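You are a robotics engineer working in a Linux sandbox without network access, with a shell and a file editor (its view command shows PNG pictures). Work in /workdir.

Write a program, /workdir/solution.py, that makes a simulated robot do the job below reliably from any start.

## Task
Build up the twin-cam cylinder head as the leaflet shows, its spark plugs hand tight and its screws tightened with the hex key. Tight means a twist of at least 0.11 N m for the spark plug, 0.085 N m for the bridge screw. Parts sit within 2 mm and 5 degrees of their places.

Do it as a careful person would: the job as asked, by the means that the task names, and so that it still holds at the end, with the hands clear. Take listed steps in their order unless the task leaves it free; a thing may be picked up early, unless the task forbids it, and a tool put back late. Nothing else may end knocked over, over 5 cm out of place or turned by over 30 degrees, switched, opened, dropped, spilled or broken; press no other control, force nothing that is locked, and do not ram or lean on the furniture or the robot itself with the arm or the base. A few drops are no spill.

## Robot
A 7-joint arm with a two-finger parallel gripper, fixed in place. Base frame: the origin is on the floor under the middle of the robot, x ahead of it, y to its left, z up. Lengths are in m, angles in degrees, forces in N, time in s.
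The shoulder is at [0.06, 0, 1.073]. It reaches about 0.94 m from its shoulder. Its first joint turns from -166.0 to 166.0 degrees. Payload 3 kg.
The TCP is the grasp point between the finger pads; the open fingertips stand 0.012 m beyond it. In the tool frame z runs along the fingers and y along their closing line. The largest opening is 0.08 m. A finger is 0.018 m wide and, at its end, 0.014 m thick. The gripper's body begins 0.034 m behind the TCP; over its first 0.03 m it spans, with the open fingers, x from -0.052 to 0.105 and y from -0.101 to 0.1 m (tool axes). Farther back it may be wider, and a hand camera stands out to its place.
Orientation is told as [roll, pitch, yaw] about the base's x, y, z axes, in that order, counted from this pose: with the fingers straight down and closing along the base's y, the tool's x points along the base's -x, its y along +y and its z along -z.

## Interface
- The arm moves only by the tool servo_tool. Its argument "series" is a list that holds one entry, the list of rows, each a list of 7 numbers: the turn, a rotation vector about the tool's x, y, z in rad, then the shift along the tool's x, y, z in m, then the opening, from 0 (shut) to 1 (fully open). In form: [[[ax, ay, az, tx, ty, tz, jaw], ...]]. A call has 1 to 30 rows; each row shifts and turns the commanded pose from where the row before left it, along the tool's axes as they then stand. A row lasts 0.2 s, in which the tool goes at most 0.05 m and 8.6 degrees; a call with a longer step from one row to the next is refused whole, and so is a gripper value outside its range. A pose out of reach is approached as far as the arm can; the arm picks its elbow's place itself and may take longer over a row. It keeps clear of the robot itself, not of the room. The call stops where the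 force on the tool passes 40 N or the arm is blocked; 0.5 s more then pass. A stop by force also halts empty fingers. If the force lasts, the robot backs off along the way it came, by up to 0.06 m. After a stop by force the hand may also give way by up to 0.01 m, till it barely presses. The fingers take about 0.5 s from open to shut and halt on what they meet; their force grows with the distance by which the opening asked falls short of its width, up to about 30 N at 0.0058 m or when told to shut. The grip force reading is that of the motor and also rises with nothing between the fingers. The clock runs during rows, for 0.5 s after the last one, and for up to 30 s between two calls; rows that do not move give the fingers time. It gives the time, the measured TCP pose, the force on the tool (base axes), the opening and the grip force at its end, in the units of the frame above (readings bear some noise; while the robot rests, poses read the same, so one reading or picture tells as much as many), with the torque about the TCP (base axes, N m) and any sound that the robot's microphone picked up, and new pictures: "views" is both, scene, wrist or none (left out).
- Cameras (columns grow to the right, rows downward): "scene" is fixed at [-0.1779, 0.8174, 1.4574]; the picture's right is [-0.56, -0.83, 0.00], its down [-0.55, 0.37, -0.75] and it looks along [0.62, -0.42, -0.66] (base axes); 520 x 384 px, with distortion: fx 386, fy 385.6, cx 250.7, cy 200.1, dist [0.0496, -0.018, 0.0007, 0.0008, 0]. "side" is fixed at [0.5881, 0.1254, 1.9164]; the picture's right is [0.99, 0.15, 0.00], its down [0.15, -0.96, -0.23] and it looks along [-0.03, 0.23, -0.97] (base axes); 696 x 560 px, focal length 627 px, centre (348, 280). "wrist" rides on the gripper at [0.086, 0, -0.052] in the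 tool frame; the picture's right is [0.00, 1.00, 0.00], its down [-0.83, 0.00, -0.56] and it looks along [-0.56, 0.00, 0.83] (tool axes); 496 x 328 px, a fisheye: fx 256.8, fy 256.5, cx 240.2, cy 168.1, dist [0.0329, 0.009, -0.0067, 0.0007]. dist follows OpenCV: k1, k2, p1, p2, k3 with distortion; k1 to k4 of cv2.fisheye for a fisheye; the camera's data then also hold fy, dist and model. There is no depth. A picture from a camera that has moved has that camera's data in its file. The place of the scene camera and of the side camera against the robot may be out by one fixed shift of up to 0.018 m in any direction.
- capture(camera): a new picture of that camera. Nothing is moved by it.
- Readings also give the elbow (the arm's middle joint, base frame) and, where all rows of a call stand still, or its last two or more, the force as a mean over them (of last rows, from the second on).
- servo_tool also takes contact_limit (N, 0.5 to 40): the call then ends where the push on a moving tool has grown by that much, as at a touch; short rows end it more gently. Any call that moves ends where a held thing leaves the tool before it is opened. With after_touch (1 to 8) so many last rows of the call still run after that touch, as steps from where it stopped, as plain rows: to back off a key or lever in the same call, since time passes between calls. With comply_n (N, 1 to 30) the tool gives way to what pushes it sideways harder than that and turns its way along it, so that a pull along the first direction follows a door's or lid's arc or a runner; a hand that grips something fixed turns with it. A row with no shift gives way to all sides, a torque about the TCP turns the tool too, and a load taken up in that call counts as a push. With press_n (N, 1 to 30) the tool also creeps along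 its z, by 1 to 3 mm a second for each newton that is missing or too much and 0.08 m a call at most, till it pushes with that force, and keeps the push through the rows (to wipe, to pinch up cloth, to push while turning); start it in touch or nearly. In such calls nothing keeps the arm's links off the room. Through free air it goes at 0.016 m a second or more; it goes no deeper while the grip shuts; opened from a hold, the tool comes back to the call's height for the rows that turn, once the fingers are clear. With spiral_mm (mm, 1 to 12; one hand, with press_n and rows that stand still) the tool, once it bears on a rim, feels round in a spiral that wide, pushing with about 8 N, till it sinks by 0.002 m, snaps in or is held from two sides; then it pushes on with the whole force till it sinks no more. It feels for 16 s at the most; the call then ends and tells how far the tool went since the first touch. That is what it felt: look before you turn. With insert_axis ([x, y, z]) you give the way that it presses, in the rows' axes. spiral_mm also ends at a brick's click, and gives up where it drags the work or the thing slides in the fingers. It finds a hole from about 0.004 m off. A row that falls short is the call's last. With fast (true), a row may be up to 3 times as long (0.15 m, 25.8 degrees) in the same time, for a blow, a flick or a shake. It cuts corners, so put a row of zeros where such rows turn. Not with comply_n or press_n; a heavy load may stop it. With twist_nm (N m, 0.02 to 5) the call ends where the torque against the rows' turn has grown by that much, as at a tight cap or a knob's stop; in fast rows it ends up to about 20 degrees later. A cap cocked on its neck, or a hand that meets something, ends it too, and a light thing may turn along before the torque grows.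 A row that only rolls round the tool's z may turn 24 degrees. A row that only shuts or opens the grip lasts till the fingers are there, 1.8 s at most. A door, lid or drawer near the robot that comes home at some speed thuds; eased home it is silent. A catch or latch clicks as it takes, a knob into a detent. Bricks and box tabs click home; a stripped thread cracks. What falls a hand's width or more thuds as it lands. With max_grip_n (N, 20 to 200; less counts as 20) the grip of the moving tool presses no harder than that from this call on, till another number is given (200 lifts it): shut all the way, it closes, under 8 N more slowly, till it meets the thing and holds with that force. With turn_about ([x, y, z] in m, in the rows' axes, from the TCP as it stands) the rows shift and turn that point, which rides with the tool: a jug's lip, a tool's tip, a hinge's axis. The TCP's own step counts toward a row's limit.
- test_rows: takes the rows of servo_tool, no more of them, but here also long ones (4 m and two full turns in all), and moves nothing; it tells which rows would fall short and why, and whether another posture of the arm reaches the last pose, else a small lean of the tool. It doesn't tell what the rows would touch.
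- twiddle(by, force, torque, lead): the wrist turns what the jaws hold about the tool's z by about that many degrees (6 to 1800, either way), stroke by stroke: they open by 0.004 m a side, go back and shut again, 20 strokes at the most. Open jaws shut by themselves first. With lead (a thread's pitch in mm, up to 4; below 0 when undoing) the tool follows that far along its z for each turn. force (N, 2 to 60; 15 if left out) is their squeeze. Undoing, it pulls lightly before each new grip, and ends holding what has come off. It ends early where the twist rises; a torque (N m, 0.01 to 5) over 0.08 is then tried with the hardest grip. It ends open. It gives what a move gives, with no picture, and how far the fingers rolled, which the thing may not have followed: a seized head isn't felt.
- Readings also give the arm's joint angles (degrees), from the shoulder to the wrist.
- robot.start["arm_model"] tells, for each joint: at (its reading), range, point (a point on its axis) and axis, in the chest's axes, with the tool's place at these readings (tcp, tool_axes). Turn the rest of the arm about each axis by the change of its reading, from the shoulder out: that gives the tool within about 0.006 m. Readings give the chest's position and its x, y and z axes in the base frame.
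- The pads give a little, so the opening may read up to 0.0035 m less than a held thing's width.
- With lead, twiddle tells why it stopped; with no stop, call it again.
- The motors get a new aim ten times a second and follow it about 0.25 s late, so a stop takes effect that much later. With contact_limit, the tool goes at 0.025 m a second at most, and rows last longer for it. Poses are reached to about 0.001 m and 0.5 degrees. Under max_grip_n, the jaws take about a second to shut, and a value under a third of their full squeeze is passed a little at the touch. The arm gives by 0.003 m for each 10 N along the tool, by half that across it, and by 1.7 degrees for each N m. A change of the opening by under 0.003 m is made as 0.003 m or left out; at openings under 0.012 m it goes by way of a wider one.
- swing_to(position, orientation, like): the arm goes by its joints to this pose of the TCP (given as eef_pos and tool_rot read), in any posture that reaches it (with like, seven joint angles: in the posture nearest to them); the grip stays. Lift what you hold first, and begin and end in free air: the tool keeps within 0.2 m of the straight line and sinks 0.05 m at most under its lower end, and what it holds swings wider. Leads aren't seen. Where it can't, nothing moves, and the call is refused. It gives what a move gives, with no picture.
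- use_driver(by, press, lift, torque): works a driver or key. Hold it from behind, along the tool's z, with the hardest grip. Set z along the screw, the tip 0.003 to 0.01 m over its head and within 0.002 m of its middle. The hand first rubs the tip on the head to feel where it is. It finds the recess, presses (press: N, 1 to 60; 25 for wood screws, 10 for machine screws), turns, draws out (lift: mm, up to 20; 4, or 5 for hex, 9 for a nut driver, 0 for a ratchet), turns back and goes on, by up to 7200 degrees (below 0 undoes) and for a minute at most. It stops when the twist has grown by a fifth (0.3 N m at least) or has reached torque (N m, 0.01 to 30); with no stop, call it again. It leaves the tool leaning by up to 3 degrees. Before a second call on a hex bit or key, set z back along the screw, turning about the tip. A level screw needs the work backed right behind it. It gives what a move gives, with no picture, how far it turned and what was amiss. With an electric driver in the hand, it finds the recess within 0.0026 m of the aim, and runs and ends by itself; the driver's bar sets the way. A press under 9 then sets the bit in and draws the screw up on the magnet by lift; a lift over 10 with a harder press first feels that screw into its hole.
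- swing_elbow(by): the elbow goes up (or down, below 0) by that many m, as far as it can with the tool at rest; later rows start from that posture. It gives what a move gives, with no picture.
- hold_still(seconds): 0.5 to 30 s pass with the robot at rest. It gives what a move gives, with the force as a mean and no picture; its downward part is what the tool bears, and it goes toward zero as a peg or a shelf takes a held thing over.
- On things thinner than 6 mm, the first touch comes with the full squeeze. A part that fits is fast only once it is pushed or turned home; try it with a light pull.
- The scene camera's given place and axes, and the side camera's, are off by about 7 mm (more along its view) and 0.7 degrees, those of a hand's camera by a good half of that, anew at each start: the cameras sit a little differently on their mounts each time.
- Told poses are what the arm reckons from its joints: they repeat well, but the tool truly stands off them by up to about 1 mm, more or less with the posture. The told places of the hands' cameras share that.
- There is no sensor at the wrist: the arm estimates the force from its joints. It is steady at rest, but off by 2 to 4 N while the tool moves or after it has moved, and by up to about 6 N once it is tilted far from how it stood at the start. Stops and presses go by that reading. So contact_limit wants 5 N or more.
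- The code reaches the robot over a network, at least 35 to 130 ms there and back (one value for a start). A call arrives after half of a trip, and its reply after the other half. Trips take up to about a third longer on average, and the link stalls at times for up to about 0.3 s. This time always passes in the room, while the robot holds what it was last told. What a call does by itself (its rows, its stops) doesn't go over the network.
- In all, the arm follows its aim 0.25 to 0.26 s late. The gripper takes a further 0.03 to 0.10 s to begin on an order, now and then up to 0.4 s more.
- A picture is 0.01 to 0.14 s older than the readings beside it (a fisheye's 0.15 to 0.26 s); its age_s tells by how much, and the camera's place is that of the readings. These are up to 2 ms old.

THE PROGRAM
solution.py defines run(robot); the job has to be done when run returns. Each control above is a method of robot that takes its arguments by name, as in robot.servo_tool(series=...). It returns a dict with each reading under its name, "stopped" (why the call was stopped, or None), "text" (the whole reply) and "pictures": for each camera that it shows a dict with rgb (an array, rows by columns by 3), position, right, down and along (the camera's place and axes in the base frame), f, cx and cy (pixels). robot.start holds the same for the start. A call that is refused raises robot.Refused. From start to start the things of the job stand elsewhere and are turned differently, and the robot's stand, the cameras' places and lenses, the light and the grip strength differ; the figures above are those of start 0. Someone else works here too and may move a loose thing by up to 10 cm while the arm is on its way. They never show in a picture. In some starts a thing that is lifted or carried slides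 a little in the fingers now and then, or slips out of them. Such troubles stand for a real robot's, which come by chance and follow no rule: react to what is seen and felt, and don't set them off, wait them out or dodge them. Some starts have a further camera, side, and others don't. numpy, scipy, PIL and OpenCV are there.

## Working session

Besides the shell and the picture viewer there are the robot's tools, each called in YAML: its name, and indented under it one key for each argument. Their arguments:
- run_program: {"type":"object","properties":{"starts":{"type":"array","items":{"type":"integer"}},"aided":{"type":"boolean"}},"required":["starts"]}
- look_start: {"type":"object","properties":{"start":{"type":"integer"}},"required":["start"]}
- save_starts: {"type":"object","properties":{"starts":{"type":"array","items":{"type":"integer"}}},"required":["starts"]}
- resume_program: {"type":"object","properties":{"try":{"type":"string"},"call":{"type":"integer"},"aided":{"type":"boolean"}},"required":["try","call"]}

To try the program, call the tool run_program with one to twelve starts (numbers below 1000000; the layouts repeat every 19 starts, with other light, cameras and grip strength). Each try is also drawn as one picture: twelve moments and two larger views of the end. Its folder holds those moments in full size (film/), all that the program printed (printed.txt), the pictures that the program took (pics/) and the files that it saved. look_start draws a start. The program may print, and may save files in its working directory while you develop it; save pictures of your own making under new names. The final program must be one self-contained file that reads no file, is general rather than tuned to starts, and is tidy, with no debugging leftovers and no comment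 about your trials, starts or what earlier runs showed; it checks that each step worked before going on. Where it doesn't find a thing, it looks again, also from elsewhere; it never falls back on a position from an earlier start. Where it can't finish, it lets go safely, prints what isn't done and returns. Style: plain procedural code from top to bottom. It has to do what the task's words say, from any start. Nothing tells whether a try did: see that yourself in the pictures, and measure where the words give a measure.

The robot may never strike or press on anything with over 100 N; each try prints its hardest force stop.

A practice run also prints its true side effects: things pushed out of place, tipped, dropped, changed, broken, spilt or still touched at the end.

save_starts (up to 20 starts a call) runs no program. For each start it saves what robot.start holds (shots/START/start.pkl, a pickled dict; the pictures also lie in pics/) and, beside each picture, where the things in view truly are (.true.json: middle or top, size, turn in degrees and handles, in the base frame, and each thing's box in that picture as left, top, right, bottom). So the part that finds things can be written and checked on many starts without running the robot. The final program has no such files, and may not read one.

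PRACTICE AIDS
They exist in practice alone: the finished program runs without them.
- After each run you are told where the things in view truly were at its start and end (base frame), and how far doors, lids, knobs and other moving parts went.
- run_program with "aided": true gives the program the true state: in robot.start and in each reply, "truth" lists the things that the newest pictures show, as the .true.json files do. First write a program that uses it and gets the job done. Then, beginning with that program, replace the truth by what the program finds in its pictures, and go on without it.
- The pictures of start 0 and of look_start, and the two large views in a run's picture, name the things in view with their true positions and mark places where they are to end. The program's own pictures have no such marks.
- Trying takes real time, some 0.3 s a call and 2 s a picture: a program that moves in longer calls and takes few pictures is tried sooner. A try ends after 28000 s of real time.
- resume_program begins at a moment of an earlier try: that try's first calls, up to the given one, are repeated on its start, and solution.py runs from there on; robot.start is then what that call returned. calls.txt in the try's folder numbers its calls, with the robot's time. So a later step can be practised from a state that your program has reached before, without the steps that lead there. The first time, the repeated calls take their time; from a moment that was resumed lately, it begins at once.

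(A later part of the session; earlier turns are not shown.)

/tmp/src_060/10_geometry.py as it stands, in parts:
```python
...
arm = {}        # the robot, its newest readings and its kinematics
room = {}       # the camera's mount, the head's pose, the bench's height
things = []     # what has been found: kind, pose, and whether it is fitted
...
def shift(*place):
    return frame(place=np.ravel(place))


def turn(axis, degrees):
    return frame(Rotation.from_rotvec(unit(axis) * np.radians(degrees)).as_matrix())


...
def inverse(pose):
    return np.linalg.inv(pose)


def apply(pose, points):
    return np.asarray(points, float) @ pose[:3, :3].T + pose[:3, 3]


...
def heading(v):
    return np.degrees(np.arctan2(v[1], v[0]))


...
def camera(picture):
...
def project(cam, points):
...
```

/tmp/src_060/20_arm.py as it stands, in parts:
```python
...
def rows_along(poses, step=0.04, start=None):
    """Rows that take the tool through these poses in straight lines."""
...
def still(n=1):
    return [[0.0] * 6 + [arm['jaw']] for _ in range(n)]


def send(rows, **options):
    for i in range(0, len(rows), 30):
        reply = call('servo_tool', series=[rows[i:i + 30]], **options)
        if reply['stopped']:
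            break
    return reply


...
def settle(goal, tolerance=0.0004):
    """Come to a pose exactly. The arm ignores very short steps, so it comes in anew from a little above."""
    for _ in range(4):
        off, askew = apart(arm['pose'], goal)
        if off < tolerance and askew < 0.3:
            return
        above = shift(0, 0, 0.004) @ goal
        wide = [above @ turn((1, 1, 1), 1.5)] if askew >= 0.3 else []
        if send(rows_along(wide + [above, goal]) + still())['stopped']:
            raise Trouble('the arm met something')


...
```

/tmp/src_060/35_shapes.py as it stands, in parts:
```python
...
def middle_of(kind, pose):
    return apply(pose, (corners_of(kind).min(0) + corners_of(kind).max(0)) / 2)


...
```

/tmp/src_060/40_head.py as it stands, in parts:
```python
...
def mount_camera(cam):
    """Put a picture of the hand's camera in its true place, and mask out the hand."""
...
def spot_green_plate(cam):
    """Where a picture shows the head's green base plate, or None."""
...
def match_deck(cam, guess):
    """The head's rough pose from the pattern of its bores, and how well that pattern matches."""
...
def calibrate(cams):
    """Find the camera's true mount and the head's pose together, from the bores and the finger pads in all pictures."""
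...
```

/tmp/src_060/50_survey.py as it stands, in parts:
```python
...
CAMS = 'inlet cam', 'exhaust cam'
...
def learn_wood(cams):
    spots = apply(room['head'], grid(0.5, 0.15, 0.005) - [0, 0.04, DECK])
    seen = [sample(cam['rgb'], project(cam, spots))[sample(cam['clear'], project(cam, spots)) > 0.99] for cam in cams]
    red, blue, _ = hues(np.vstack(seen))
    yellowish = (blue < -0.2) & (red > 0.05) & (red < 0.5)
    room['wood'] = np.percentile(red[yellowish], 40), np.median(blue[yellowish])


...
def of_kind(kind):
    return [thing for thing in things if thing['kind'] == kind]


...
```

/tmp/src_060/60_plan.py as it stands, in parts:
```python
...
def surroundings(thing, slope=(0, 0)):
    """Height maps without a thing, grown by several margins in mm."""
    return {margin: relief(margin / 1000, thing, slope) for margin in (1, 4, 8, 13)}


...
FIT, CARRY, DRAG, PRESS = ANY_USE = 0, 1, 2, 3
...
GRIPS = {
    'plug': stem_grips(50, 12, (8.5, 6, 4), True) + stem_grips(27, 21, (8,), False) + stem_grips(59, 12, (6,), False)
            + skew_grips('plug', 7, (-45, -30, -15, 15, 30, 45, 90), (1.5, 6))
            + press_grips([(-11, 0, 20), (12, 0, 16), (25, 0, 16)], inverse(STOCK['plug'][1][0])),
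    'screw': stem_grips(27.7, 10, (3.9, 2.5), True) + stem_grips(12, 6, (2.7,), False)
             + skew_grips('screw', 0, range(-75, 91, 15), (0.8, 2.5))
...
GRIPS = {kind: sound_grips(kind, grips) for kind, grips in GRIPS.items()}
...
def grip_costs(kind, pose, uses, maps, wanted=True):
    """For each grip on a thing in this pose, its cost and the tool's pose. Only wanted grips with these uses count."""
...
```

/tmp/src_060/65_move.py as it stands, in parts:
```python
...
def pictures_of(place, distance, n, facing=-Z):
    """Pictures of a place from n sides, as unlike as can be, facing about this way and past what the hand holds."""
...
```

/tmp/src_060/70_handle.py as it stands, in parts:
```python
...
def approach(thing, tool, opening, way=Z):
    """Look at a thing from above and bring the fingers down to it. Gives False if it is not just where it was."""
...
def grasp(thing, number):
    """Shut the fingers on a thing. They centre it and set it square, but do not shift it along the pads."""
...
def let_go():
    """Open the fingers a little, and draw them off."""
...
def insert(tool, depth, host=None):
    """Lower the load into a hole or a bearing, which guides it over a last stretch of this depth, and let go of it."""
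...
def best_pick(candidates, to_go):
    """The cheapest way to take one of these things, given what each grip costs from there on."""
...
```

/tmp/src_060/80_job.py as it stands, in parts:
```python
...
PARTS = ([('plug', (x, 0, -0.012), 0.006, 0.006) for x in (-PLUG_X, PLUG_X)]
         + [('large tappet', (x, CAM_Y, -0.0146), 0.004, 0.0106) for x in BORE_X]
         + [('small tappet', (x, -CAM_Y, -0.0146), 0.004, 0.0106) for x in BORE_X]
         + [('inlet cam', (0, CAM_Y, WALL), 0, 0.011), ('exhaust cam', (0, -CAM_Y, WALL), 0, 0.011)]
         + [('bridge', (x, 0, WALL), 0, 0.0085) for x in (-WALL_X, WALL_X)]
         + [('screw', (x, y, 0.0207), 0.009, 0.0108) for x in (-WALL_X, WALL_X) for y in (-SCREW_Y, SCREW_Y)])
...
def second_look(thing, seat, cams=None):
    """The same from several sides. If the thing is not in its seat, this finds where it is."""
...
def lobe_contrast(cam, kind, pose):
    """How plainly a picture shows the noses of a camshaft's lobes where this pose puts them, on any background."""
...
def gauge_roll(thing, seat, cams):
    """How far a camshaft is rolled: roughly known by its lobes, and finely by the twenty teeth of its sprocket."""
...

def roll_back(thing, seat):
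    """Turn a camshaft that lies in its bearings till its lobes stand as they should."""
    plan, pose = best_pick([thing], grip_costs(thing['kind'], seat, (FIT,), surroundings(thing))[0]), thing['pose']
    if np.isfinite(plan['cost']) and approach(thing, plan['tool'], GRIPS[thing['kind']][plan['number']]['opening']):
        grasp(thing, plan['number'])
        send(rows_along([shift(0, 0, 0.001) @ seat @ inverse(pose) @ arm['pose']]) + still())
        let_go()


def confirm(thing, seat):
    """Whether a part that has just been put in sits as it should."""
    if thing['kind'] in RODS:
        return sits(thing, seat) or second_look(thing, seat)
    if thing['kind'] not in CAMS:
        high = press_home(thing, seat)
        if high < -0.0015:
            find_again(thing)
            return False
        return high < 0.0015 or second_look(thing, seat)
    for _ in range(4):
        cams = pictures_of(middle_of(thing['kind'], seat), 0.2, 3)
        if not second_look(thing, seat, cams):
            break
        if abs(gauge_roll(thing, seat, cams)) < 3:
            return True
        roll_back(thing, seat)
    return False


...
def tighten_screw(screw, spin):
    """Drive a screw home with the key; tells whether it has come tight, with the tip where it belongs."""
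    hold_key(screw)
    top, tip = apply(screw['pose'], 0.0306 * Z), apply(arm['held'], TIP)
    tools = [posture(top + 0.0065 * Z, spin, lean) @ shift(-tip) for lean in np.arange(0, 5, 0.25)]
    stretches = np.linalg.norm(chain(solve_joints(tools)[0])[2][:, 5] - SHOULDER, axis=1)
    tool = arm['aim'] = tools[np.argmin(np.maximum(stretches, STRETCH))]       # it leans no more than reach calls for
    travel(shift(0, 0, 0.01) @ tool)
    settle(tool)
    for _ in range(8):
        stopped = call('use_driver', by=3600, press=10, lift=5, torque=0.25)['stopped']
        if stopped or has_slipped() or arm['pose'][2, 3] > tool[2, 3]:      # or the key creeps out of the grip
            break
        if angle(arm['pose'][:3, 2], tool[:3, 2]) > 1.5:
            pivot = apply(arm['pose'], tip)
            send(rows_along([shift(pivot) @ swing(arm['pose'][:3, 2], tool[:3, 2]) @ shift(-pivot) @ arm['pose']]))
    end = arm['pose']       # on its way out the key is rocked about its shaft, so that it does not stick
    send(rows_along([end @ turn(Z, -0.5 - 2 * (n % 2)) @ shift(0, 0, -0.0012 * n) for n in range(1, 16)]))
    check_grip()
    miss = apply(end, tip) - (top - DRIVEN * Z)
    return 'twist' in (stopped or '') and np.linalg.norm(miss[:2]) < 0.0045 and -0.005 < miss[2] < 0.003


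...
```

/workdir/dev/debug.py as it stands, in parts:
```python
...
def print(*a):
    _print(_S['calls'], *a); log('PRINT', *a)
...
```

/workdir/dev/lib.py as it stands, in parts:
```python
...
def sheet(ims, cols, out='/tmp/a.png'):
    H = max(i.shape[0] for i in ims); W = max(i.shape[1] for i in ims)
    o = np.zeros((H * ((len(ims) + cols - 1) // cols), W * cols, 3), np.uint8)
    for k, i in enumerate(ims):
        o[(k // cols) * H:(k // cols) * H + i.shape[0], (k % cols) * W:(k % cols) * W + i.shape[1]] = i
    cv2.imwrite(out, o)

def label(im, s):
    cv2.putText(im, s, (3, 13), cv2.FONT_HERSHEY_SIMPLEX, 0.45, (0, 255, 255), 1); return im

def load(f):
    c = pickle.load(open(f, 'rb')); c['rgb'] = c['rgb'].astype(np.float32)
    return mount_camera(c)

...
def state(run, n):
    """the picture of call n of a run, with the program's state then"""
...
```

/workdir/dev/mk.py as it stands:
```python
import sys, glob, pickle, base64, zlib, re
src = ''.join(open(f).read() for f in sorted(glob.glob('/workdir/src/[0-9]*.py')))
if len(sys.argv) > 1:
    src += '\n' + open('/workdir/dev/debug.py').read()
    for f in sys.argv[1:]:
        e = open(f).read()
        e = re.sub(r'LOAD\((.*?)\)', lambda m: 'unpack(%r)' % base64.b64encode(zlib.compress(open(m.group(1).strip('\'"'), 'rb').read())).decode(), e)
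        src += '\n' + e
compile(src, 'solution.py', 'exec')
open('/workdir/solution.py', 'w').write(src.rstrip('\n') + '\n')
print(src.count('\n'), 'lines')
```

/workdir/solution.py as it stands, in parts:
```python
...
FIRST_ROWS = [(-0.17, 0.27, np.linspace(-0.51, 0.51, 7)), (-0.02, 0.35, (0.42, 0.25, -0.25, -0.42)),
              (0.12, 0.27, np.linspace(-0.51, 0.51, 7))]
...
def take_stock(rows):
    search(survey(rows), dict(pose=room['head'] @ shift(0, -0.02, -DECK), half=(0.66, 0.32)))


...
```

View /workdir/runs/060_start281/film.png

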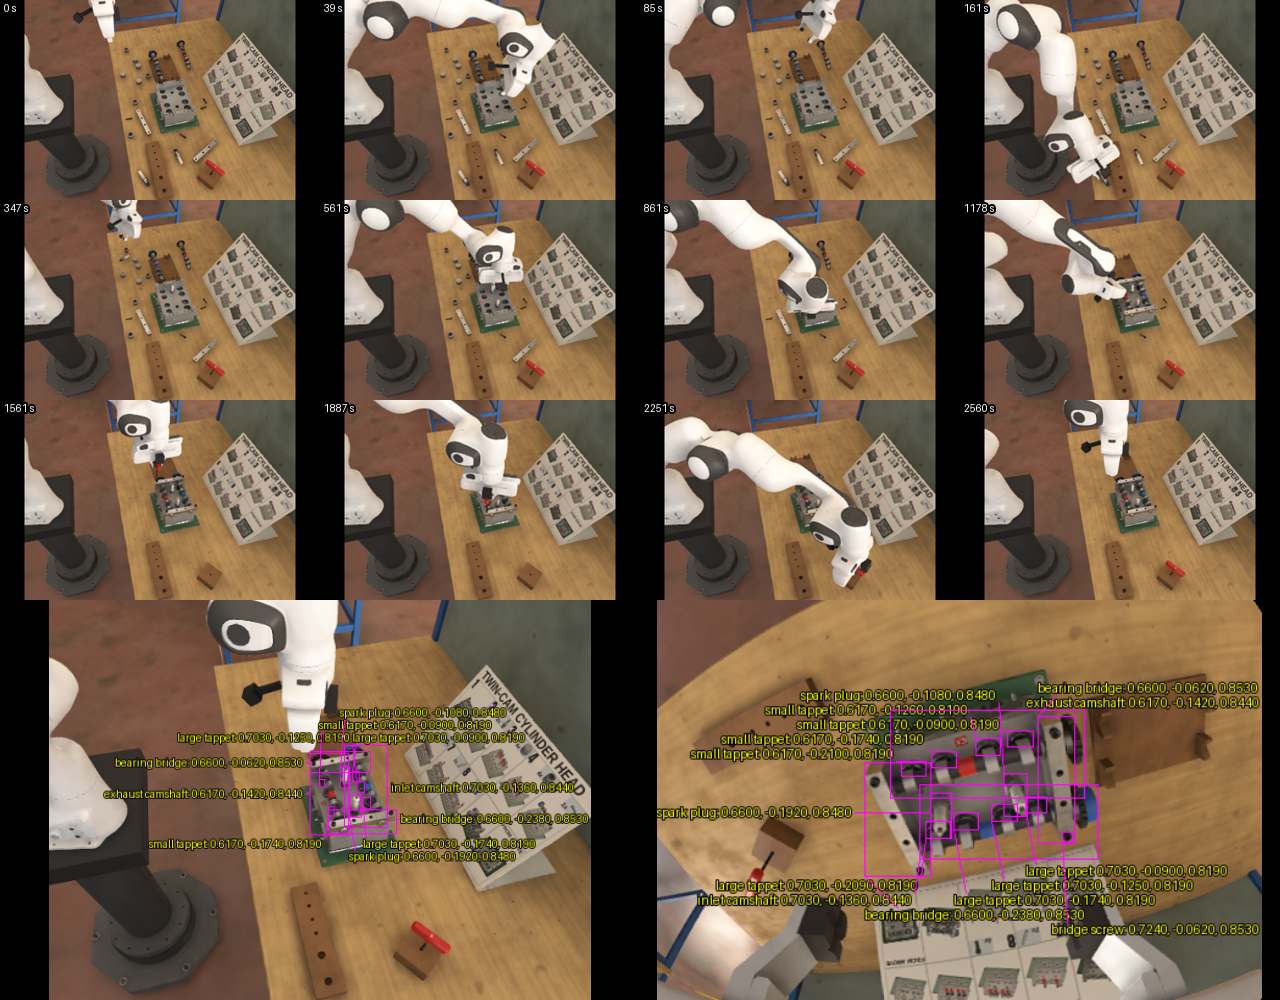

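```bash
cd /workdir; grep -n -A12 "^def surroundings" src/60_plan.py; grep -n -A26 "^def tool_costs" src/60_plan.py; grep -n "'blocked'\]\|'failed'\]" src/*; cat > dev/q1.py <<'E'
import sys,json; sys.path.insert(0,'/workdir/dev')
from lib import *
import lib
def setup(run):
    state('057_start262/',2)
    fs=sorted(glob.glob('/workdir/runs/%s/pics/*_wrist.png'%run),key=lambda s:int(s.split('/')[-1].split('_')[0]))
    def get(f):
        d=json.load(open(f[:-3]+'json')); d['rgb']=cv2.imread(f)[:,:,::-1]
        c=camera(d); c.update(told=c['pose'],opening=0.08,name=f.split('/')[-1][:3]); return mount_camera(c)
    fs=[f for f in fs if '/000_' not in f]
    cams=[get(f) for f in fs[:8]]
    score,room['head']=match_deck(cams[0],spot_green_plate(cams[0])); learn_wood(cams); ok=calibrate(cams)
    things[:]=[dict(kind='head',pose=room['head'],fitted=True)]+[dict(kind=k,pose=room['head']@shift(s),fitted=True) for k,s,_,_ in PARTS]
    print(run,ok,np.round(room['head'][:3,3],4))
    return fs,get
if __name__=='__main__':
    fs,get=setup('060_start281')
    for k in range(8):
        cams=[get(f) for f in fs[len(fs)-32+4*k:][:4]]; kind=CAMS[k//4]
        th=of_kind(kind)[0]; seat=room['head']@shift([p[1] for p in PARTS if p[0]==kind][0])
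        lib.pictures_of=lambda *a: [cams[3]]
        ok=second_look(th,seat,cams[:3]); r0=heading((inverse(seat)@th['pose'])[1:3,1])
        r=gauge_roll(th,seat,cams[:3])
        tg=grip_costs(kind,seat,(FIT,),surroundings(th))[0]
        print(kind,[c['name'] for c in cams],ok,'lobes %.1f roll %.1f'%(r0,r),'to_go',np.isfinite(tg).sum(),'pick',best_pick([th],tg)['cost'],flush=True)
E
cd dev; export OMP_NUM_THREADS=1 OPENBLAS_NUM_THREADS=1; timeout 120 python3 q1.py
```

```text
89:def surroundings(thing, slope=(0, 0)):
90-    """Height maps without a thing, grown by several margins in mm."""
91-    return {margin: relief(margin / 1000, thing, slope) for margin in (1, 4, 8, 13)}
92-
93-
94-def times_among(tools, tried):
95-    """For each of these tool poses, how many of the tried ones are much the same."""
96-    return sum((np.linalg.norm(tools[:, :3, 3] - tool[:3, 3], axis=1) < 0.02)
97-               & (np.abs(tools - tool).max((1, 2)) < 0.3) for tool in tried)
98-
99-
100-def tool_costs(tools, openings, maps):
101-    """How awkward each of these tool poses is; infinity where the hand has no room or the arm does not reach."""
100:def tool_costs(tools, openings, maps):
101-    """How awkward each of these tool poses is; infinity where the hand has no room or the arm does not reach."""
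102-    cost = (angle(tools[:, :3, 2], -Z) / 35) ** 2 + 4 * np.abs(tools[:, 2, 1])
103-    good = (tools[:, 2, 2] < -0.45) & (np.abs(tools[:, 2, 1]) < 0.72)
104-    for opening in np.unique(openings[good]):
105-        some = np.flatnonzero(good & (openings == opening))
106-        good[some] = headroom(maps[1], tools[some], fingers(opening)) > 0.0004
107-        some = some[good[some]]
108-        cost[some] += sum(weight * (headroom(maps[margin], tools[some], fingers(opening)) < 0)
109-                          for margin, weight in ((4, 1.5), (8, 0.5)))
110-    good[good] = headroom(maps[4], tools[good], PALM) > 0.002
111-    if good.any():
112-        joints, reached = solve_joints(tools[good])
113-        spare = arm_headroom(maps[8], joints)
114-        cost[good] += (4 * strain(joints) + np.clip(2 - headroom(maps[13], tools[good], PALM) / 0.004, 0, 2)
115-                       + np.clip(2 - spare / 0.025, 0, 2))
116-        good[good] = reached & (spare > 0.01)
117-    good &= times_among(tools, arm['blocked']) < 2
118-    return np.where(good, cost + 6 * times_among(tools, arm['failed']), np.inf)
119-
120-
121-# ---------------------------------------------------------------- ways to hold things
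122-# A grip is the tool's pose in the thing's frame, the thing's width there, a cost, and what it is good for:
123-# to fit the thing into its place, to carry it, to drag it between the fingers, or to press on it with shut fingers.
124-
125-FIT, CARRY, DRAG, PRESS = ANY_USE = 0, 1, 2, 3
126-
src/60_plan.py:117:    good &= times_among(tools, arm['blocked']) < 2
src/60_plan.py:118:    return np.where(good, cost + 6 * times_among(tools, arm['failed']), np.inf)
src/70_handle.py:46:        arm['failed'].append(tool)
src/70_handle.py:58:        arm['blocked'].append(tool)
src/75_drag.py:56:    arm['failed'].append(start)
src/75_drag.py:208:            arm['blocked'].append(start)
src/75_drag.py:209:        arm['failed'].append(start)
src/80_job.py:19:    arm['failed'].append(arm['aim'])
Traceback (most recent call last):
  File "/workdir/dev/q1.py", line 17, in <module>
    fs,get=setup('060_start281')
           ~~~~~^^^^^^^^^^^^^^^^
  File "/workdir/dev/q1.py", line 12, in setup
    score,room['head']=match_deck(cams[0],spot_green_plate(cams[0])); learn_wood(cams); ok=calibrate(cams)
                                                                                           ~~~~~~~~~^^^^^^
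  File "/workdir/src/40_head.py", line 106, in calibrate
    mounts = np.array([inverse(cam['reading']) @ cam['told'] for cam in cams])
                               ~~~^^^^^^^^^^^
KeyError: 'reading'
```

```bash
cd /workdir/dev; sed -i "s/c.update(told=c\['pose'\],/c.update(reading=c['pose']@inverse(room['told mount']),told=c['pose'],/" q1.py; export OMP_NUM_THREADS=1 OPENBLAS_NUM_THREADS=1; timeout 120 python3 q1.py; grep -n -A12 "^def levelled" ../src/*.py; grep -n -A24 "^def relief" ../src/60_plan.py; grep -n -A10 "^def grip(" ../src/60_plan.py; grep -n -A10 "^def fingers" ../src/*.py; grep -n -A14 "^def camshaft" ../src/35_shapes.py
```

```text
060_start281 True [ 0.6598 -0.1493  0.8226]
inlet cam ['709', '711', '714', '716'] True lobes -65.1 roll -61.0 to_go 42 pick inf
inlet cam ['718', '720', '723', '725'] True lobes -65.0 roll -60.9 to_go 42 pick inf
inlet cam ['727', '729', '732', '735'] True lobes -62.5 roll -61.4 to_go 42 pick inf
inlet cam ['737', '739', '742', '744'] True lobes -62.6 roll -61.7 to_go 42 pick inf
exhaust cam ['746', '748', '751', '753'] True lobes -58.2 roll -59.5 to_go 41 pick inf
exhaust cam ['755', '757', '760', '762'] True lobes -58.5 roll -59.3 to_go 41 pick inf
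exhaust cam ['764', '766', '770', '772'] True lobes -59.1 roll -59.3 to_go 41 pick inf
exhaust cam ['774', '776', '779', '781'] True lobes -59.2 roll -59.4 to_go 41 pick inf
../src/60_plan.py:280:def levelled(kind, pose):
../src/60_plan.py-281-    """A screw whose head lies on the bench is taken as if it lay flat, even where its tip rests on something."""
../src/60_plan.py-282-    head = apply(pose, 0.0277 * Z)
../src/60_plan.py-283-    if kind != 'screw' or abs(pose[2, 2]) > 0.5 or head[2] > room['bench'] + 0.008:
../src/60_plan.py-284-        return pose
../src/60_plan.py-285-    return shift(*head[:2], room['bench']) @ turn(Z, heading(pose[:3, 2])) @ shift(-0.0121, 0, 0) @ STOCK[kind][1][0]
../src/60_plan.py-286-
../src/60_plan.py-287-
../src/60_plan.py-288-def grip_costs(kind, pose, uses, maps, wanted=True):
../src/60_plan.py-289-    """For each grip on a thing in this pose, its cost and the tool's pose. Only wanted grips with these uses count."""
../src/60_plan.py-290-    poses, openings, costs, use = (np.array([g[key] for g in GRIPS[kind]])
../src/60_plan.py-291-                                   for key in ('pose', 'opening', 'cost', 'use'))
../src/60_plan.py-292-    tools = likenesses(kind, levelled(kind, pose))[:, None] @ poses
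30:def relief(margin, without=None, slope=(0, 0), kinds=tuple(SHAPES)):
31-    """The height map of all things of these kinds but one, each grown sideways by a margin."""
32-    level = np.zeros((2000 * MAP).astype(int), np.float32)
33-    for thing in things:
34-        if thing is not without and thing is not arm['load'] and thing['kind'] in kinds:
35-            cells, top = heights(thing, slope)
36-            level[cells] = np.maximum(level[cells], top)
37-    disc = cv2.getStructuringElement(cv2.MORPH_ELLIPSE, (int(2000 * margin) + 1,) * 2)
38-    return cv2.dilate(level, disc), map_frame(slope)
39-
40-
41-def headroom(terrain, poses, points):
42-    """For each pose, the least height of its points over a height map."""
43-    level, poses = terrain[0], np.float32(terrain[1] @ poses)
44-    at = poses[:, :3, :3] @ np.float32(points).swapaxes(-1, -2) + poses[:, :3, 3:]
45-    rows, columns = (np.clip(at[:, i] * 1000 + 0.5, 0, level.shape[i] - 1).astype(np.int32) for i in (0, 1))
46-    return (at[:, 2] - level[rows, columns]).min(1)
47-
48-
49-def skin(low, high, step):
50-    """Points on the faces of a box that is given in mm."""
51-    axes = [np.linspace(a, b, int(np.ceil((b - a) / step)) + 1) for a, b in zip(low, high)]
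52-    points = np.stack(np.meshgrid(*axes), -1).reshape(-1, 3)
53-    return points[((points == low) | (points == high)).any(1)] / 1000
54-
128:def grip(middle, closing, pointing, width, cost, use, within=np.eye(4)):
129-    """The pads' middle lies at a point given in mm. The hand may take it either way round."""
130-    axes = np.array([np.cross(closing, pointing), closing, pointing]).T
131-    pose = frame(axes, np.array(middle) / 1000) @ shift(0, 0, -0.003)
132-    return [dict(pose=within @ pose @ turn(Z, half), width=width / 1000, cost=cost, use=use,
133-                 opening=0.0 if use == PRESS else min(width / 1000 + 2 * PLAY, 0.08)) for half in (0, 180)]
134-
135-
136-def slanted(degrees, toward=X):
137-    """Down the z axis, leaning toward another axis."""
138-    return np.sin(np.radians(degrees)) * toward - np.cos(np.radians(degrees)) * Z
../src/60_plan.py:68:def fingers(opening):
../src/60_plan.py-69-    return np.vstack([(FINGER + opening / 2 * Y) * [1, side, 1] for side in (-1, 1)])
../src/60_plan.py-70-
../src/60_plan.py-71-
../src/60_plan.py-72-def arm_headroom(terrain, joints):
../src/60_plan.py-73-    """The same for the arm's wrist and forearm, whose shell bulges to one side."""
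../src/60_plan.py-74-    _, axes, points = chain(joints)
../src/60_plan.py-75-    balls = [points[:, 5] + back * (points[:, 3] - points[:, 5]) + aside * axes[:, 5] for back, aside in
../src/60_plan.py-76-             ((0, -0.005), (0, 0.04), (0, 0.075), (0.15, 0.07), (0.3, 0.07), (0.2, 0), (0.4, 0), (0.7, 0), (1, 0))]
../src/60_plan.py-77-    shell = np.concatenate([ball[:, None] + BALL for ball in balls], 1)
../src/60_plan.py-78-    return headroom(terrain, np.tile(np.eye(4), (len(joints), 1, 1)), shell)
51:def camshaft(colour, hub, hub_r, timing):
52-    return ([bar(-78, -8.3, circle(8.8), BLACK), bar(-8.3, 8.3, circle(9), colour), bar(8.3, 78, circle(8.8), BLACK),
53-             bar(78, 99.3, circle(11), STEEL), bar(-101, -78, circle(11), STEEL), bar(-106.5, -100, circle(14), STEEL),
54-             bar(-112, -106.5, circle(25.5), BLACK), bar(-112 - hub, -112, circle(hub_r), colour)]
55-            + [lobe(x, timing * np.sign(x)) for x in (-59.5, -24.5, 24.5, 59.5)])
56-
57-
58-def tappet(r):
59-    return [post(0, 24, r, MIRROR), post(11, 13.3, r + 0.03, BLACK)]
60-
61-
62-def bridge():
63-    """A bar on three feet, with the half-round bearings between them."""
64-    feet = [[(-72, 0), (-54.3, 0), (-52, 7), (-72, 7)], [(-72, 7), (-52, 7), (-47, 11), (-72, 11)],
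65-            [(-31.7, 0), (0, 0), (0, 7), (-34, 7)], [(-34, 7), (0, 7), (0, 11), (-39, 11)]]
```

```bash
cd /workdir/dev; cat > q2.py <<'E'
from q1 import *
fs,get=setup('060_start281')
ims=[]
for f in fs:
    n=int(f.split('/')[-1][:3])
    if not 440<n<712: continue
    c=get(f); px=project(c,apply(room['head'],np.array([[0,0,0.02]])))[0]
    if 30<px[0]<466 and 0<px[1]<310:
        im=np.ascontiguousarray(cv2.resize(c['rgb'].astype(np.uint8)[:,:,::-1],(330,218),interpolation=cv2.INTER_AREA)); ims.append(label(im,c['name']))
print(len(ims)); sheet(ims[-36:],6)
E
export OMP_NUM_THREADS=1 OPENBLAS_NUM_THREADS=1; timeout 120 python3 q2.py; sed -n 555,650p ../runs/060_start281/calls.txt | awk '{printf "%s:%s%s ", $1,$2,($4=="servo_tool"?"":$4)}'; sed -n 28,100p ../src/70_handle.py; grep -n -A16 "^def let_go" ../src/70_handle.py
```

```text
060_start281 True [ 0.6598 -0.1493  0.8226]
14
555:1480.2 556:1481.6 557:1483.0 558:1489.7 559:1490.8 560:1493.9 561:1495.2 562:1496.6 563:1497.8 564:1499.2 565:1560.6use_driver 566:1612.7use_driver 567:1646.4use_driver 568:1650.1 569:1656.7 570:1657.8 571:1660.6 572:1661.8 573:1730.5use_driver 574:1783.9use_driver 575:1809.0use_driver 576:1812.6 577:1816.1 578:1817.1 579:1820.1 580:1821.5 581:1823.0 582:1824.2 583:1825.4 584:1887.1use_driver 585:1933.8use_driver 586:1968.4use_driver 587:1972.0 588:1978.0 589:1979.1 590:1982.2 591:1983.4 592:1984.7 593:1985.9 594:1987.1 595:2041.6use_driver 596:2090.8use_driver 597:2138.0use_driver 598:2144.3use_driver 599:2147.9 600:2153.4 601:2154.5 602:2156.3 603:2157.3 604:2158.9 605:2160.1 606:2161.5 607:2162.9 608:2165.3 609:2166.8 610:2168.0 611:2169.6 612:2171.4 613:2177.6 614:2178.6 615:2182.6 616:2183.6 617:2188.1 618:2189.1 619:2191.3 620:2192.5 621:2198.6 622:2199.7 623:2206.4 624:2209.0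 625:2210.1 626:2218.1 627:2220.7 628:2221.7 629:2223.4 630:2224.2 631:2227.6 632:2229.2 633:2230.7 634:2237.6 635:2238.6 636:2239.6 637:2241.6 638:2242.6 639:2244.1 640:2245.3 641:2246.5 642:2247.9 643:2251.1 644:2252.5 645:2253.8 646:2255.8 647:2257.6 648:2263.8 649:2264.8 650:2271.6 

def stand_off(tools, way):
    """The poses from which open fingers come in along a way to these poses of the tool."""
    terrain, points = relief(0.004), np.vstack([fingers(0.08), PALM])
    lifts = np.full(len(tools), 0.045)
    for _ in range(20):
        poses = np.array([shift(lift * way_out(tool, way)) @ tool for lift, tool in zip(lifts, tools)])
        lifts += 0.005 * (headroom(terrain, poses, points) < 0.008)
    return poses


def approach(thing, tool, opening, way=Z):
    """Look at a thing from above and bring the fingers down to it. Gives False if it is not just where it was."""
    kind, before, above = thing['kind'], thing['pose'], stand_off([tool], way)[0] @ inverse(tool)
    arm['aim'], way = tool, way_out(tool, way)
    travel(above @ tool)
    if not thing['fitted'] and refit([look()], thing, reaches=(10, 6, 4, 2)) < 0.45:
        arm['failed'].append(tool)
        thing['pose'] = before
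        find_again(thing)
        return False
    off, askew = apart(before, thing['pose'])
    if off > 0.002 or askew > 4:
        return False
    tool = thing['pose'] @ inverse(before) @ tool
    make_room(tool)
    set_jaws(opening)
    move(shift(-0.006 * way) @ above @ tool)
    if lower(tool) > 0.003:
        arm['blocked'].append(tool)
        move(above @ tool, step=0.015)
        look_round(tool[:3, 3])
        raise Trouble('the fingers met something on the way to the %s' % kind)
    return True


def grasp(thing, number):
    """Shut the fingers on a thing. They centre it and set it square, but do not shift it along the pads."""
    grip = GRIPS[thing['kind']][number]
    nominal = inverse(grip['pose'])
    seen = min(inverse(arm['pose']) @ likenesses(thing['kind'], thing['pose']),
               key=lambda pose: np.abs(pose - nominal).sum())
    error = seen @ grip['pose']
    set_jaws(0)
    if arm['opening'] < EMPTY or not (grip['use'] > FIT or abs(arm['opening'] + 0.0008 - grip['width']) < 0.002):
        set_jaws(grip['opening'])
        rise(0.04, way_out(arm['pose']))
        find_again(thing)
        raise Trouble('the fingers did not get hold of the %s' % thing['kind'])
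    held = shift(error[0, 3], 0, error[2, 3]) @ turn(Y, np.degrees(error[0, 2])) @ nominal
    arm.update(load=thing, grip=grip, number=number, held=held, width=arm['opening'])


def seeming_shift(cam, points, a, b):
    """How far apart, in m across the line of sight, these points of a thing are in two poses."""
    sights = [apply(pose, points) - cam['pose'][:3, 3] for pose in (a, b)]
    return (np.radians(angle(*sights)) * np.linalg.norm(sights[0], axis=1)).mean()


def gauge(cam):
    """See how the load sits in the fingers, in which it may have slid or turned. Tells how far it has moved there."""
    cam, thing = mount_camera(dict(cam)), arm['load']
    pose = cam['tool'] @ arm['held']
    outline = outline_among(thing, pose)
    marks = outline(apply(inverse(pose), cam['pose'][:3, 3]))
    slides = np.mgrid[-3:10.1:0.8, -9:9.1:1.5, -10:10.1:1].reshape(3, -1).T
    poses = np.array([shift(0, 0, -down / 1000) @ cam['tool'] @ shift(along / 1000, 0, 0) @ turn(Y, tilt) @ arm['held']
                      for down, along, tilt in slides])
    strength = edge_strength(cam, marks, poses)
    crosswise, far = abs(marks[:, 3:6] @ arm['held'][1, :3]) > 0.7, apply(arm['held'], marks[:, :3])[:, 2] > 0.06
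    scores = sum(strength[:, group].mean(1) for group in (crosswise & far, crosswise & ~far, ~crosswise) if group.any())
    best = poses[np.argmax(scores / (scores.max() + 1e-6) - np.abs(slides) @ [0.006, 0.01, 0.008])]
123:def let_go():
124-    """Open the fingers a little, and draw them off."""
125-    thing = arm['load']
126-    thing['pose'] = upright(thing['kind'], arm['pose'] @ arm['held'])
127-    arm['load'] = None
128-    set_jaws(max(arm['grip']['opening'], arm['opening'] + 2 * PLAY))
129-    rise(0.04, way_out(arm['pose']))
130-
131-
132-def aimed(tool):
133-    """A tool pose that was planned for the grip as it should be, set right for the grip as it is."""
134-    return tool @ inverse(arm['grip']['pose']) @ inverse(arm['held'])
135-
136-
137-def set_down(tool):
138-    """Put the load down on the bench, and see how it has come to lie."""
139-    thing, arm['aim'] = arm['load'], tool
```

View /tmp/a.png

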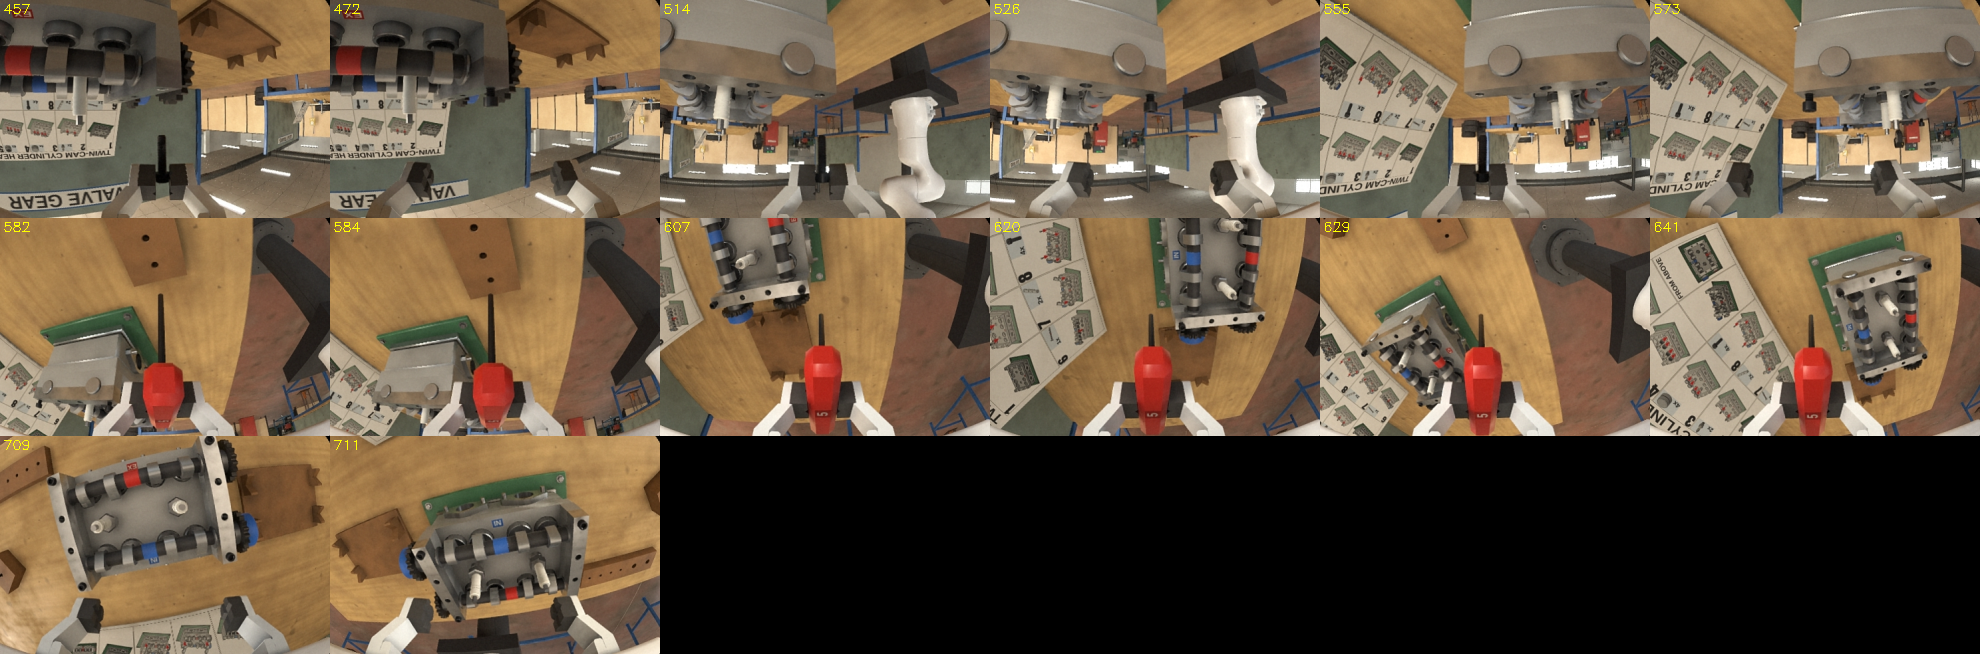

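```bash
cd /workdir; for d in runs/055_* runs/060_*; do echo $d $(stat -c %y $(ls $d/pics/*wrist.png | sed -n 2p) | cut -c12-16) $(stat -c %y $d/film.png | cut -c12-16); done; python3 - <<'E'
f='src/80_job.py'
s=open(f).read()
a=s.index('def roll_back'); b=s.index('def confirm')
s=s[:a]+'''def roll_back(thing, seat, roll):
    """Turn a camshaft that lies rolled in its bearings back by as much as one grip can."""
    kind, pose = thing['kind'], thing['pose']
    for goal in (seat @ turn(X, roll * (1 - 0.7 ** n)) for n in range(6)):
        plan = best_pick([thing], grip_costs(kind, goal, (FIT,), surroundings(thing))[0])
        if np.isfinite(plan['cost']) and approach(thing, plan['tool'], GRIPS[kind][plan['number']]['opening']):
            grasp(thing, plan['number'])
            send(rows_along([shift(0, 0, 0.001) @ goal @ inverse(pose) @ arm['pose']]) + still())
            return let_go()


'''+s[b:]
old="""    for _ in range(4):
        cams = pictures_of(middle_of(thing['kind'], seat), 0.2, 3)
        if not second_look(thing, seat, cams):
            break
        if abs(gauge_roll(thing, seat, cams)) < 3:
            return True
        roll_back(thing, seat)
"""
new="""    for _ in range(8):
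        cams = pictures_of(middle_of(thing['kind'], seat), 0.2, 3)
        if not second_look(thing, seat, cams):
            break
        roll = gauge_roll(thing, seat, cams)
        if abs(roll) < 3:
            return True
        roll_back(thing, seat, roll)
"""
assert old in s
open(f,'w').write(s.replace(old,new))
E
cd dev; cat > q3.py <<'E'
from q1 import *
fs,get=setup('060_start281')
seats={p[0]:room['head']@shift(p[1]) for p in PARTS}
for f in fs:
    n=int(f.split('/')[-1][:3])
    if not 370<n<712: continue
    c=get(f); px=project(c,apply(room['head'],np.array([[0,0,0.02]])))[0]
    if 30<px[0]<466 and 0<px[1]<310:
        R=np.arange(-66,67,6); out=[]
        for k in CAMS:
            v=[lobe_contrast(c,k,seats[k]@turn(X,r)) for r in R]; out.append('%s %d (%.2f)'%(k,R[np.argmax(v)],max(v)))
        print(n,out,flush=True)
for k in CAMS:
  for roll in (-61,61):
    th=of_kind(k)[0]; seat=seats[k]; steps=[]
    while abs(roll)>1 and len(steps)<8:
        th['pose']=seat@turn(X,roll)
        for n in range(6):
            left=roll*(1-0.7**n); plan=best_pick([th],grip_costs(k,seat@turn(X,left),(FIT,),surroundings(th))[0])
            if np.isfinite(plan['cost']): break
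        else: steps.append('none'); break
        h=inverse(room['head'])@plan['tool']; steps.append('%.0f (x %.0f z-axis %s way %s)'%(left,1000*h[0,3],np.round(h[:3,2],2),np.round(plan['way'],1))); roll=left
    th['pose']=seat; print(k,steps,flush=True)
E
export OMP_NUM_THREADS=1 OPENBLAS_NUM_THREADS=1; timeout 120 python3 q3.py; grep -n -A8 "^def way_out" ../src/*; grep -n -A22 "^def rows_along" ../src/20_arm.py; grep -n -A22 "^def start_up" ../src/*; grep -n -B2 -A22 "RESUME\|def run" debug.py | head -70
```

```text
runs/055_start260 00:00 00:00
runs/055_start261 00:00 00:00
runs/055_start262 00:00 00:00
runs/055_start263 00:00 00:00
runs/055_start264 00:00 00:00
runs/055_start265 00:00 00:00
runs/055_start266 00:00 00:00
runs/055_start267 00:00 00:00
runs/055_start268 00:00 00:00
runs/055_start269 00:00 00:00
runs/055_start270 00:00 00:00
runs/055_start271 00:00 00:00
runs/060_start276 00:00 00:00
runs/060_start277 00:00 00:00
runs/060_start278 00:00 00:00
runs/060_start279 00:00 00:00
runs/060_start280 00:00 00:00
runs/060_start281 00:00 00:00
060_start281 True [ 0.6598 -0.1493  0.8226]
371 ['inlet cam 0 (0.65)', 'exhaust cam 36 (0.52)']
380 ['inlet cam 12 (0.76)', 'exhaust cam 0 (0.83)']
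382 ['inlet cam 0 (0.81)', 'exhaust cam -6 (0.90)']
384 ['inlet cam 0 (0.80)', 'exhaust cam -6 (0.69)']
387 ['inlet cam -6 (0.66)', 'exhaust cam 0 (0.86)']
396 ['inlet cam 0 (0.54)', 'exhaust cam -12 (0.66)']
435 ['inlet cam 66 (0.56)', 'exhaust cam -6 (0.77)']
457 ['inlet cam -12 (0.44)', 'exhaust cam -66 (0.81)']
472 ['inlet cam 54 (0.41)', 'exhaust cam -66 (0.78)']
514 ['inlet cam 0 (0.80)', 'exhaust cam 6 (0.77)']
526 ['inlet cam 0 (0.73)', 'exhaust cam 6 (0.92)']
555 ['inlet cam -48 (0.78)', 'exhaust cam 6 (0.78)']
573 ['inlet cam -60 (0.68)', 'exhaust cam 30 (0.68)']
582 ['inlet cam 60 (0.22)', 'exhaust cam -54 (0.55)']
584 ['inlet cam 12 (0.27)', 'exhaust cam -54 (0.50)']
607 ['inlet cam 66 (0.57)', 'exhaust cam -42 (0.60)']
620 ['inlet cam -48 (0.57)', 'exhaust cam -48 (0.59)']
629 ['inlet cam -48 (0.50)', 'exhaust cam 66 (0.81)']
641 ['inlet cam -54 (0.76)', 'exhaust cam -54 (0.76)']
709 ['inlet cam 66 (0.84)', 'exhaust cam -54 (0.81)']
711 ['inlet cam -66 (0.84)', 'exhaust cam -60 (0.89)']
inlet cam ['-31 (x -4 z-axis [ 0.   -0.33 -0.95] way [0. 0. 1.])', '-0 (x -3 z-axis [-0.26 -0.41 -0.87] way [0. 0. 1.])']
inlet cam ['31 (x -3 z-axis [-0.26  0.12 -0.96] way [0. 0. 1.])', '0 (x -3 z-axis [-0.26  0.12 -0.96] way [0. 0. 1.])']
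exhaust cam ['-31 (x -4 z-axis [ 0.   -0.12 -0.99] way [0. 0. 1.])', '-0 (x -4 z-axis [ 0.   -0.12 -0.99] way [0. 0. 1.])']
exhaust cam ['31 (x -4 z-axis [-0.    0.33 -0.95] way [0. 0. 1.])', '0 (x -4 z-axis [-0.    0.38 -0.93] way [0. 0. 1.])']
../src/70_handle.py:24:def way_out(tool, way=Z):
../src/70_handle.py-25-    """The way along which open fingers come and go; a rolled hand keeps square to their closing line."""
../src/70_handle.py-26-    roll = tool[2, 1]
../src/70_handle.py-27-    return way if abs(roll) < 0.08 else (Z - roll * tool[:3, 1]) / (1 - roll ** 2)
../src/70_handle.py-28-
../src/70_handle.py-29-
../src/70_handle.py-30-def stand_off(tools, way):
../src/70_handle.py-31-    """The poses from which open fingers come in along a way to these poses of the tool."""
../src/70_handle.py-32-    terrain, points = relief(0.004), np.vstack([fingers(0.08), PALM])
70:def rows_along(poses, step=0.04, start=None):
71-    """Rows that take the tool through these poses in straight lines."""
72-    rows, here = [], arm['pose'] if start is None else start
73-    for goal in poses:
74-        spin = Rotation.from_matrix(here[:3, :3].T @ goal[:3, :3]).as_rotvec()
75-        way = goal[:3, 3] - here[:3, 3]
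76-        n = int(max(1, np.ceil(np.linalg.norm(way) / step), np.ceil(np.degrees(np.linalg.norm(spin)) / 8)))
77-        for i in range(n):
78-            axes = here[:3, :3] @ Rotation.from_rotvec(spin * i / n).as_matrix()
79-            rows.append([*map(float, spin / n), *map(float, axes.T @ way / n), arm['jaw']])
80-        here = goal
81-    return rows
82-
83-
84-def still(n=1):
85-    return [[0.0] * 6 + [arm['jaw']] for _ in range(n)]
86-
87-
88-def send(rows, **options):
89-    for i in range(0, len(rows), 30):
90-        reply = call('servo_tool', series=[rows[i:i + 30]], **options)
91-        if reply['stopped']:
92-            break
../src/45_find_head.py:9:def start_up(robot):
../src/45_find_head.py-10-    start = robot.start
../src/45_find_head.py-11-    arm.update(robot=robot, model=start['arm_model'], chest=np.array(start['chest position']),
../src/45_find_head.py-12-               jaw=1.0, load=None, failed=[], blocked=[], aim=np.eye(4))
../src/45_find_head.py-13-    take_readings(start)
../src/45_find_head.py-14-    room.clear()
../src/45_find_head.py-15-    things.clear()
../src/45_find_head.py-16-    room['bench'] = 0.74
../src/45_find_head.py-17-    room['told mount'] = room['mount'] = inverse(arm['pose']) @ camera(start['pictures']['wrist'])['pose']
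../src/45_find_head.py-18-
../src/45_find_head.py-19-
../src/45_find_head.py-20-def glances():
../src/45_find_head.py-21-    """Pictures that may show the head: first those of the fixed cameras, then the hand's from all round the robot."""
../src/45_find_head.py-22-    for name in ('scene', 'side'):
../src/45_find_head.py-23-        if name in arm['robot'].start['pictures']:
../src/45_find_head.py-24-            yield camera(arm['robot'].start['pictures'][name])
../src/45_find_head.py-25-    for yaw in (0, 45, 90, 135, -45, -90, -135):
../src/45_find_head.py-26-        travel(viewpoint(apply(turn(Z, yaw), (0.65, 0, room['bench'])), 0.45, 0, -10), 0.3)
../src/45_find_head.py-27-        yield look()
../src/45_find_head.py-28-
../src/45_find_head.py-29-
../src/45_find_head.py-30-def measure_head(cam):
../src/45_find_head.py-31-    """Take pictures from all round the head, and fix its pose and the camera's mount by them."""
94-_run = run
95-CP = None
96:def run(robot):
97-    global start_up, prepare
98-    try:
99-        if CP:
100-            start_up = lambda robot: restore(robot, CP)
101-            if 'spread' in CP[1]: prepare = lambda: None
102-        _run(robot)
103-    except Exception:
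104-        log(traceback.format_exc()); print(traceback.format_exc()[-400:])
105-    print('end t=%.0f cpu=%.0f' % (_S['t'], time.process_time()))
```

```bash
cd /workdir; grep -H -E "force passed its limit at ([5-9][0-9]|4[6-9]|[0-9]{3}) N" runs/0[3-5]*/log.txt | sed 's/  */ /g' | cut -c1-190 | tail -20; grep -n -A8 "^def unpack" dev/debug.py; cd dev; export OMP_NUM_THREADS=1 OPENBLAS_NUM_THREADS=1; python3 - <<'E'
from q1 import *
setup('060_start281')
pickle.dump({k:np.array(room[k]).tolist() for k in ('head','mount','told mount','bench','wood')},open('/tmp/room281.pkl','wb'))
open('roll281.py','w').write('''
def prepare():
    room.update({k: np.array(v) for k, v in %r.items()}); room['bench'] = float(room['bench'])
    things[:] = [dict(kind='head', pose=room['head'], fitted=True)] + [dict(kind=k, pose=room['head'] @ shift(s), fitted=True) for k, s, _, _ in PARTS]
    take_stock(FIRST_ROWS)
build = return_key = report = lambda: None
_gauge_roll2 = gauge_roll
def gauge_roll(*a):
    r = _gauge_roll2(*a); print('roll', a[0]['kind'], round(r, 1)); return r
''' % pickle.load(open('/tmp/room281.pkl','rb')))
print(room.keys())
E
cd ..; awk 'length>120' src/*; python3 dev/mk.py; cp solution.py /tmp/solution_062.py; python3 dev/mk.py dev/roll281.py
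```

```text
runs/040_start215/log.txt: 879 2567 * servo_tool <94.5 -74.2 54.1|-0.63 0.53 -0.57> F [-0.9 0.6 1.6] stopped in row 2: force passed its limit at 85 N (the readings are from after the stop); 
runs/040_start222/log.txt: 638 1910 * servo_tool <69.3 2.3 156.3|0.12 0.54 -0.83> F [11.4 -7.3 -4.5] stopped in row 3: force passed its limit at 81 N (the readings are from after the stop); 
runs/057_start261/log.txt: 88 237 * servo_tool <-52.4 -0.9 88.7|0.20 -0.24 -0.95> F [ 0.5 -3.7 2.7] stopped in row 1: force passed its limit at 48 N (the readings are from after the stop); t
runs/057_start266/log.txt: 519 1536 * servo_tool <-22.4 -40.0 37.9|-0.34 0.07 -0.94> F [-2. 0.1 4.1] stopped in row 4: force passed its limit at 46 N (the readings are from after the stop); 
16:def unpack(s):
17-    return pickle.loads(zlib.decompress(base64.b64decode(s)))
18-def bare():
19-    memo = {id(t): {k: v for k, v in t.items() if k != 'mapped'} for t in things}
20-    a = {k: v for k, v in arm.items() if k != 'robot'}
21-    if a.get('load'): a['load'] = memo.get(id(a['load']))
22-    return a, {k: v for k, v in room.items() if k != 'bare head'}, list(memo.values())
23-def checkpoint():
24-    save('cp_%d' % _S['calls'], bare() + (_S['calls'],)); log('CHECKPOINT')
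060_start281 True [ 0.6598 -0.1493  0.8226]
dict_keys(['bench', 'told mount', 'mount', 'head', 'wood'])
2562 lines
2678 lines
```

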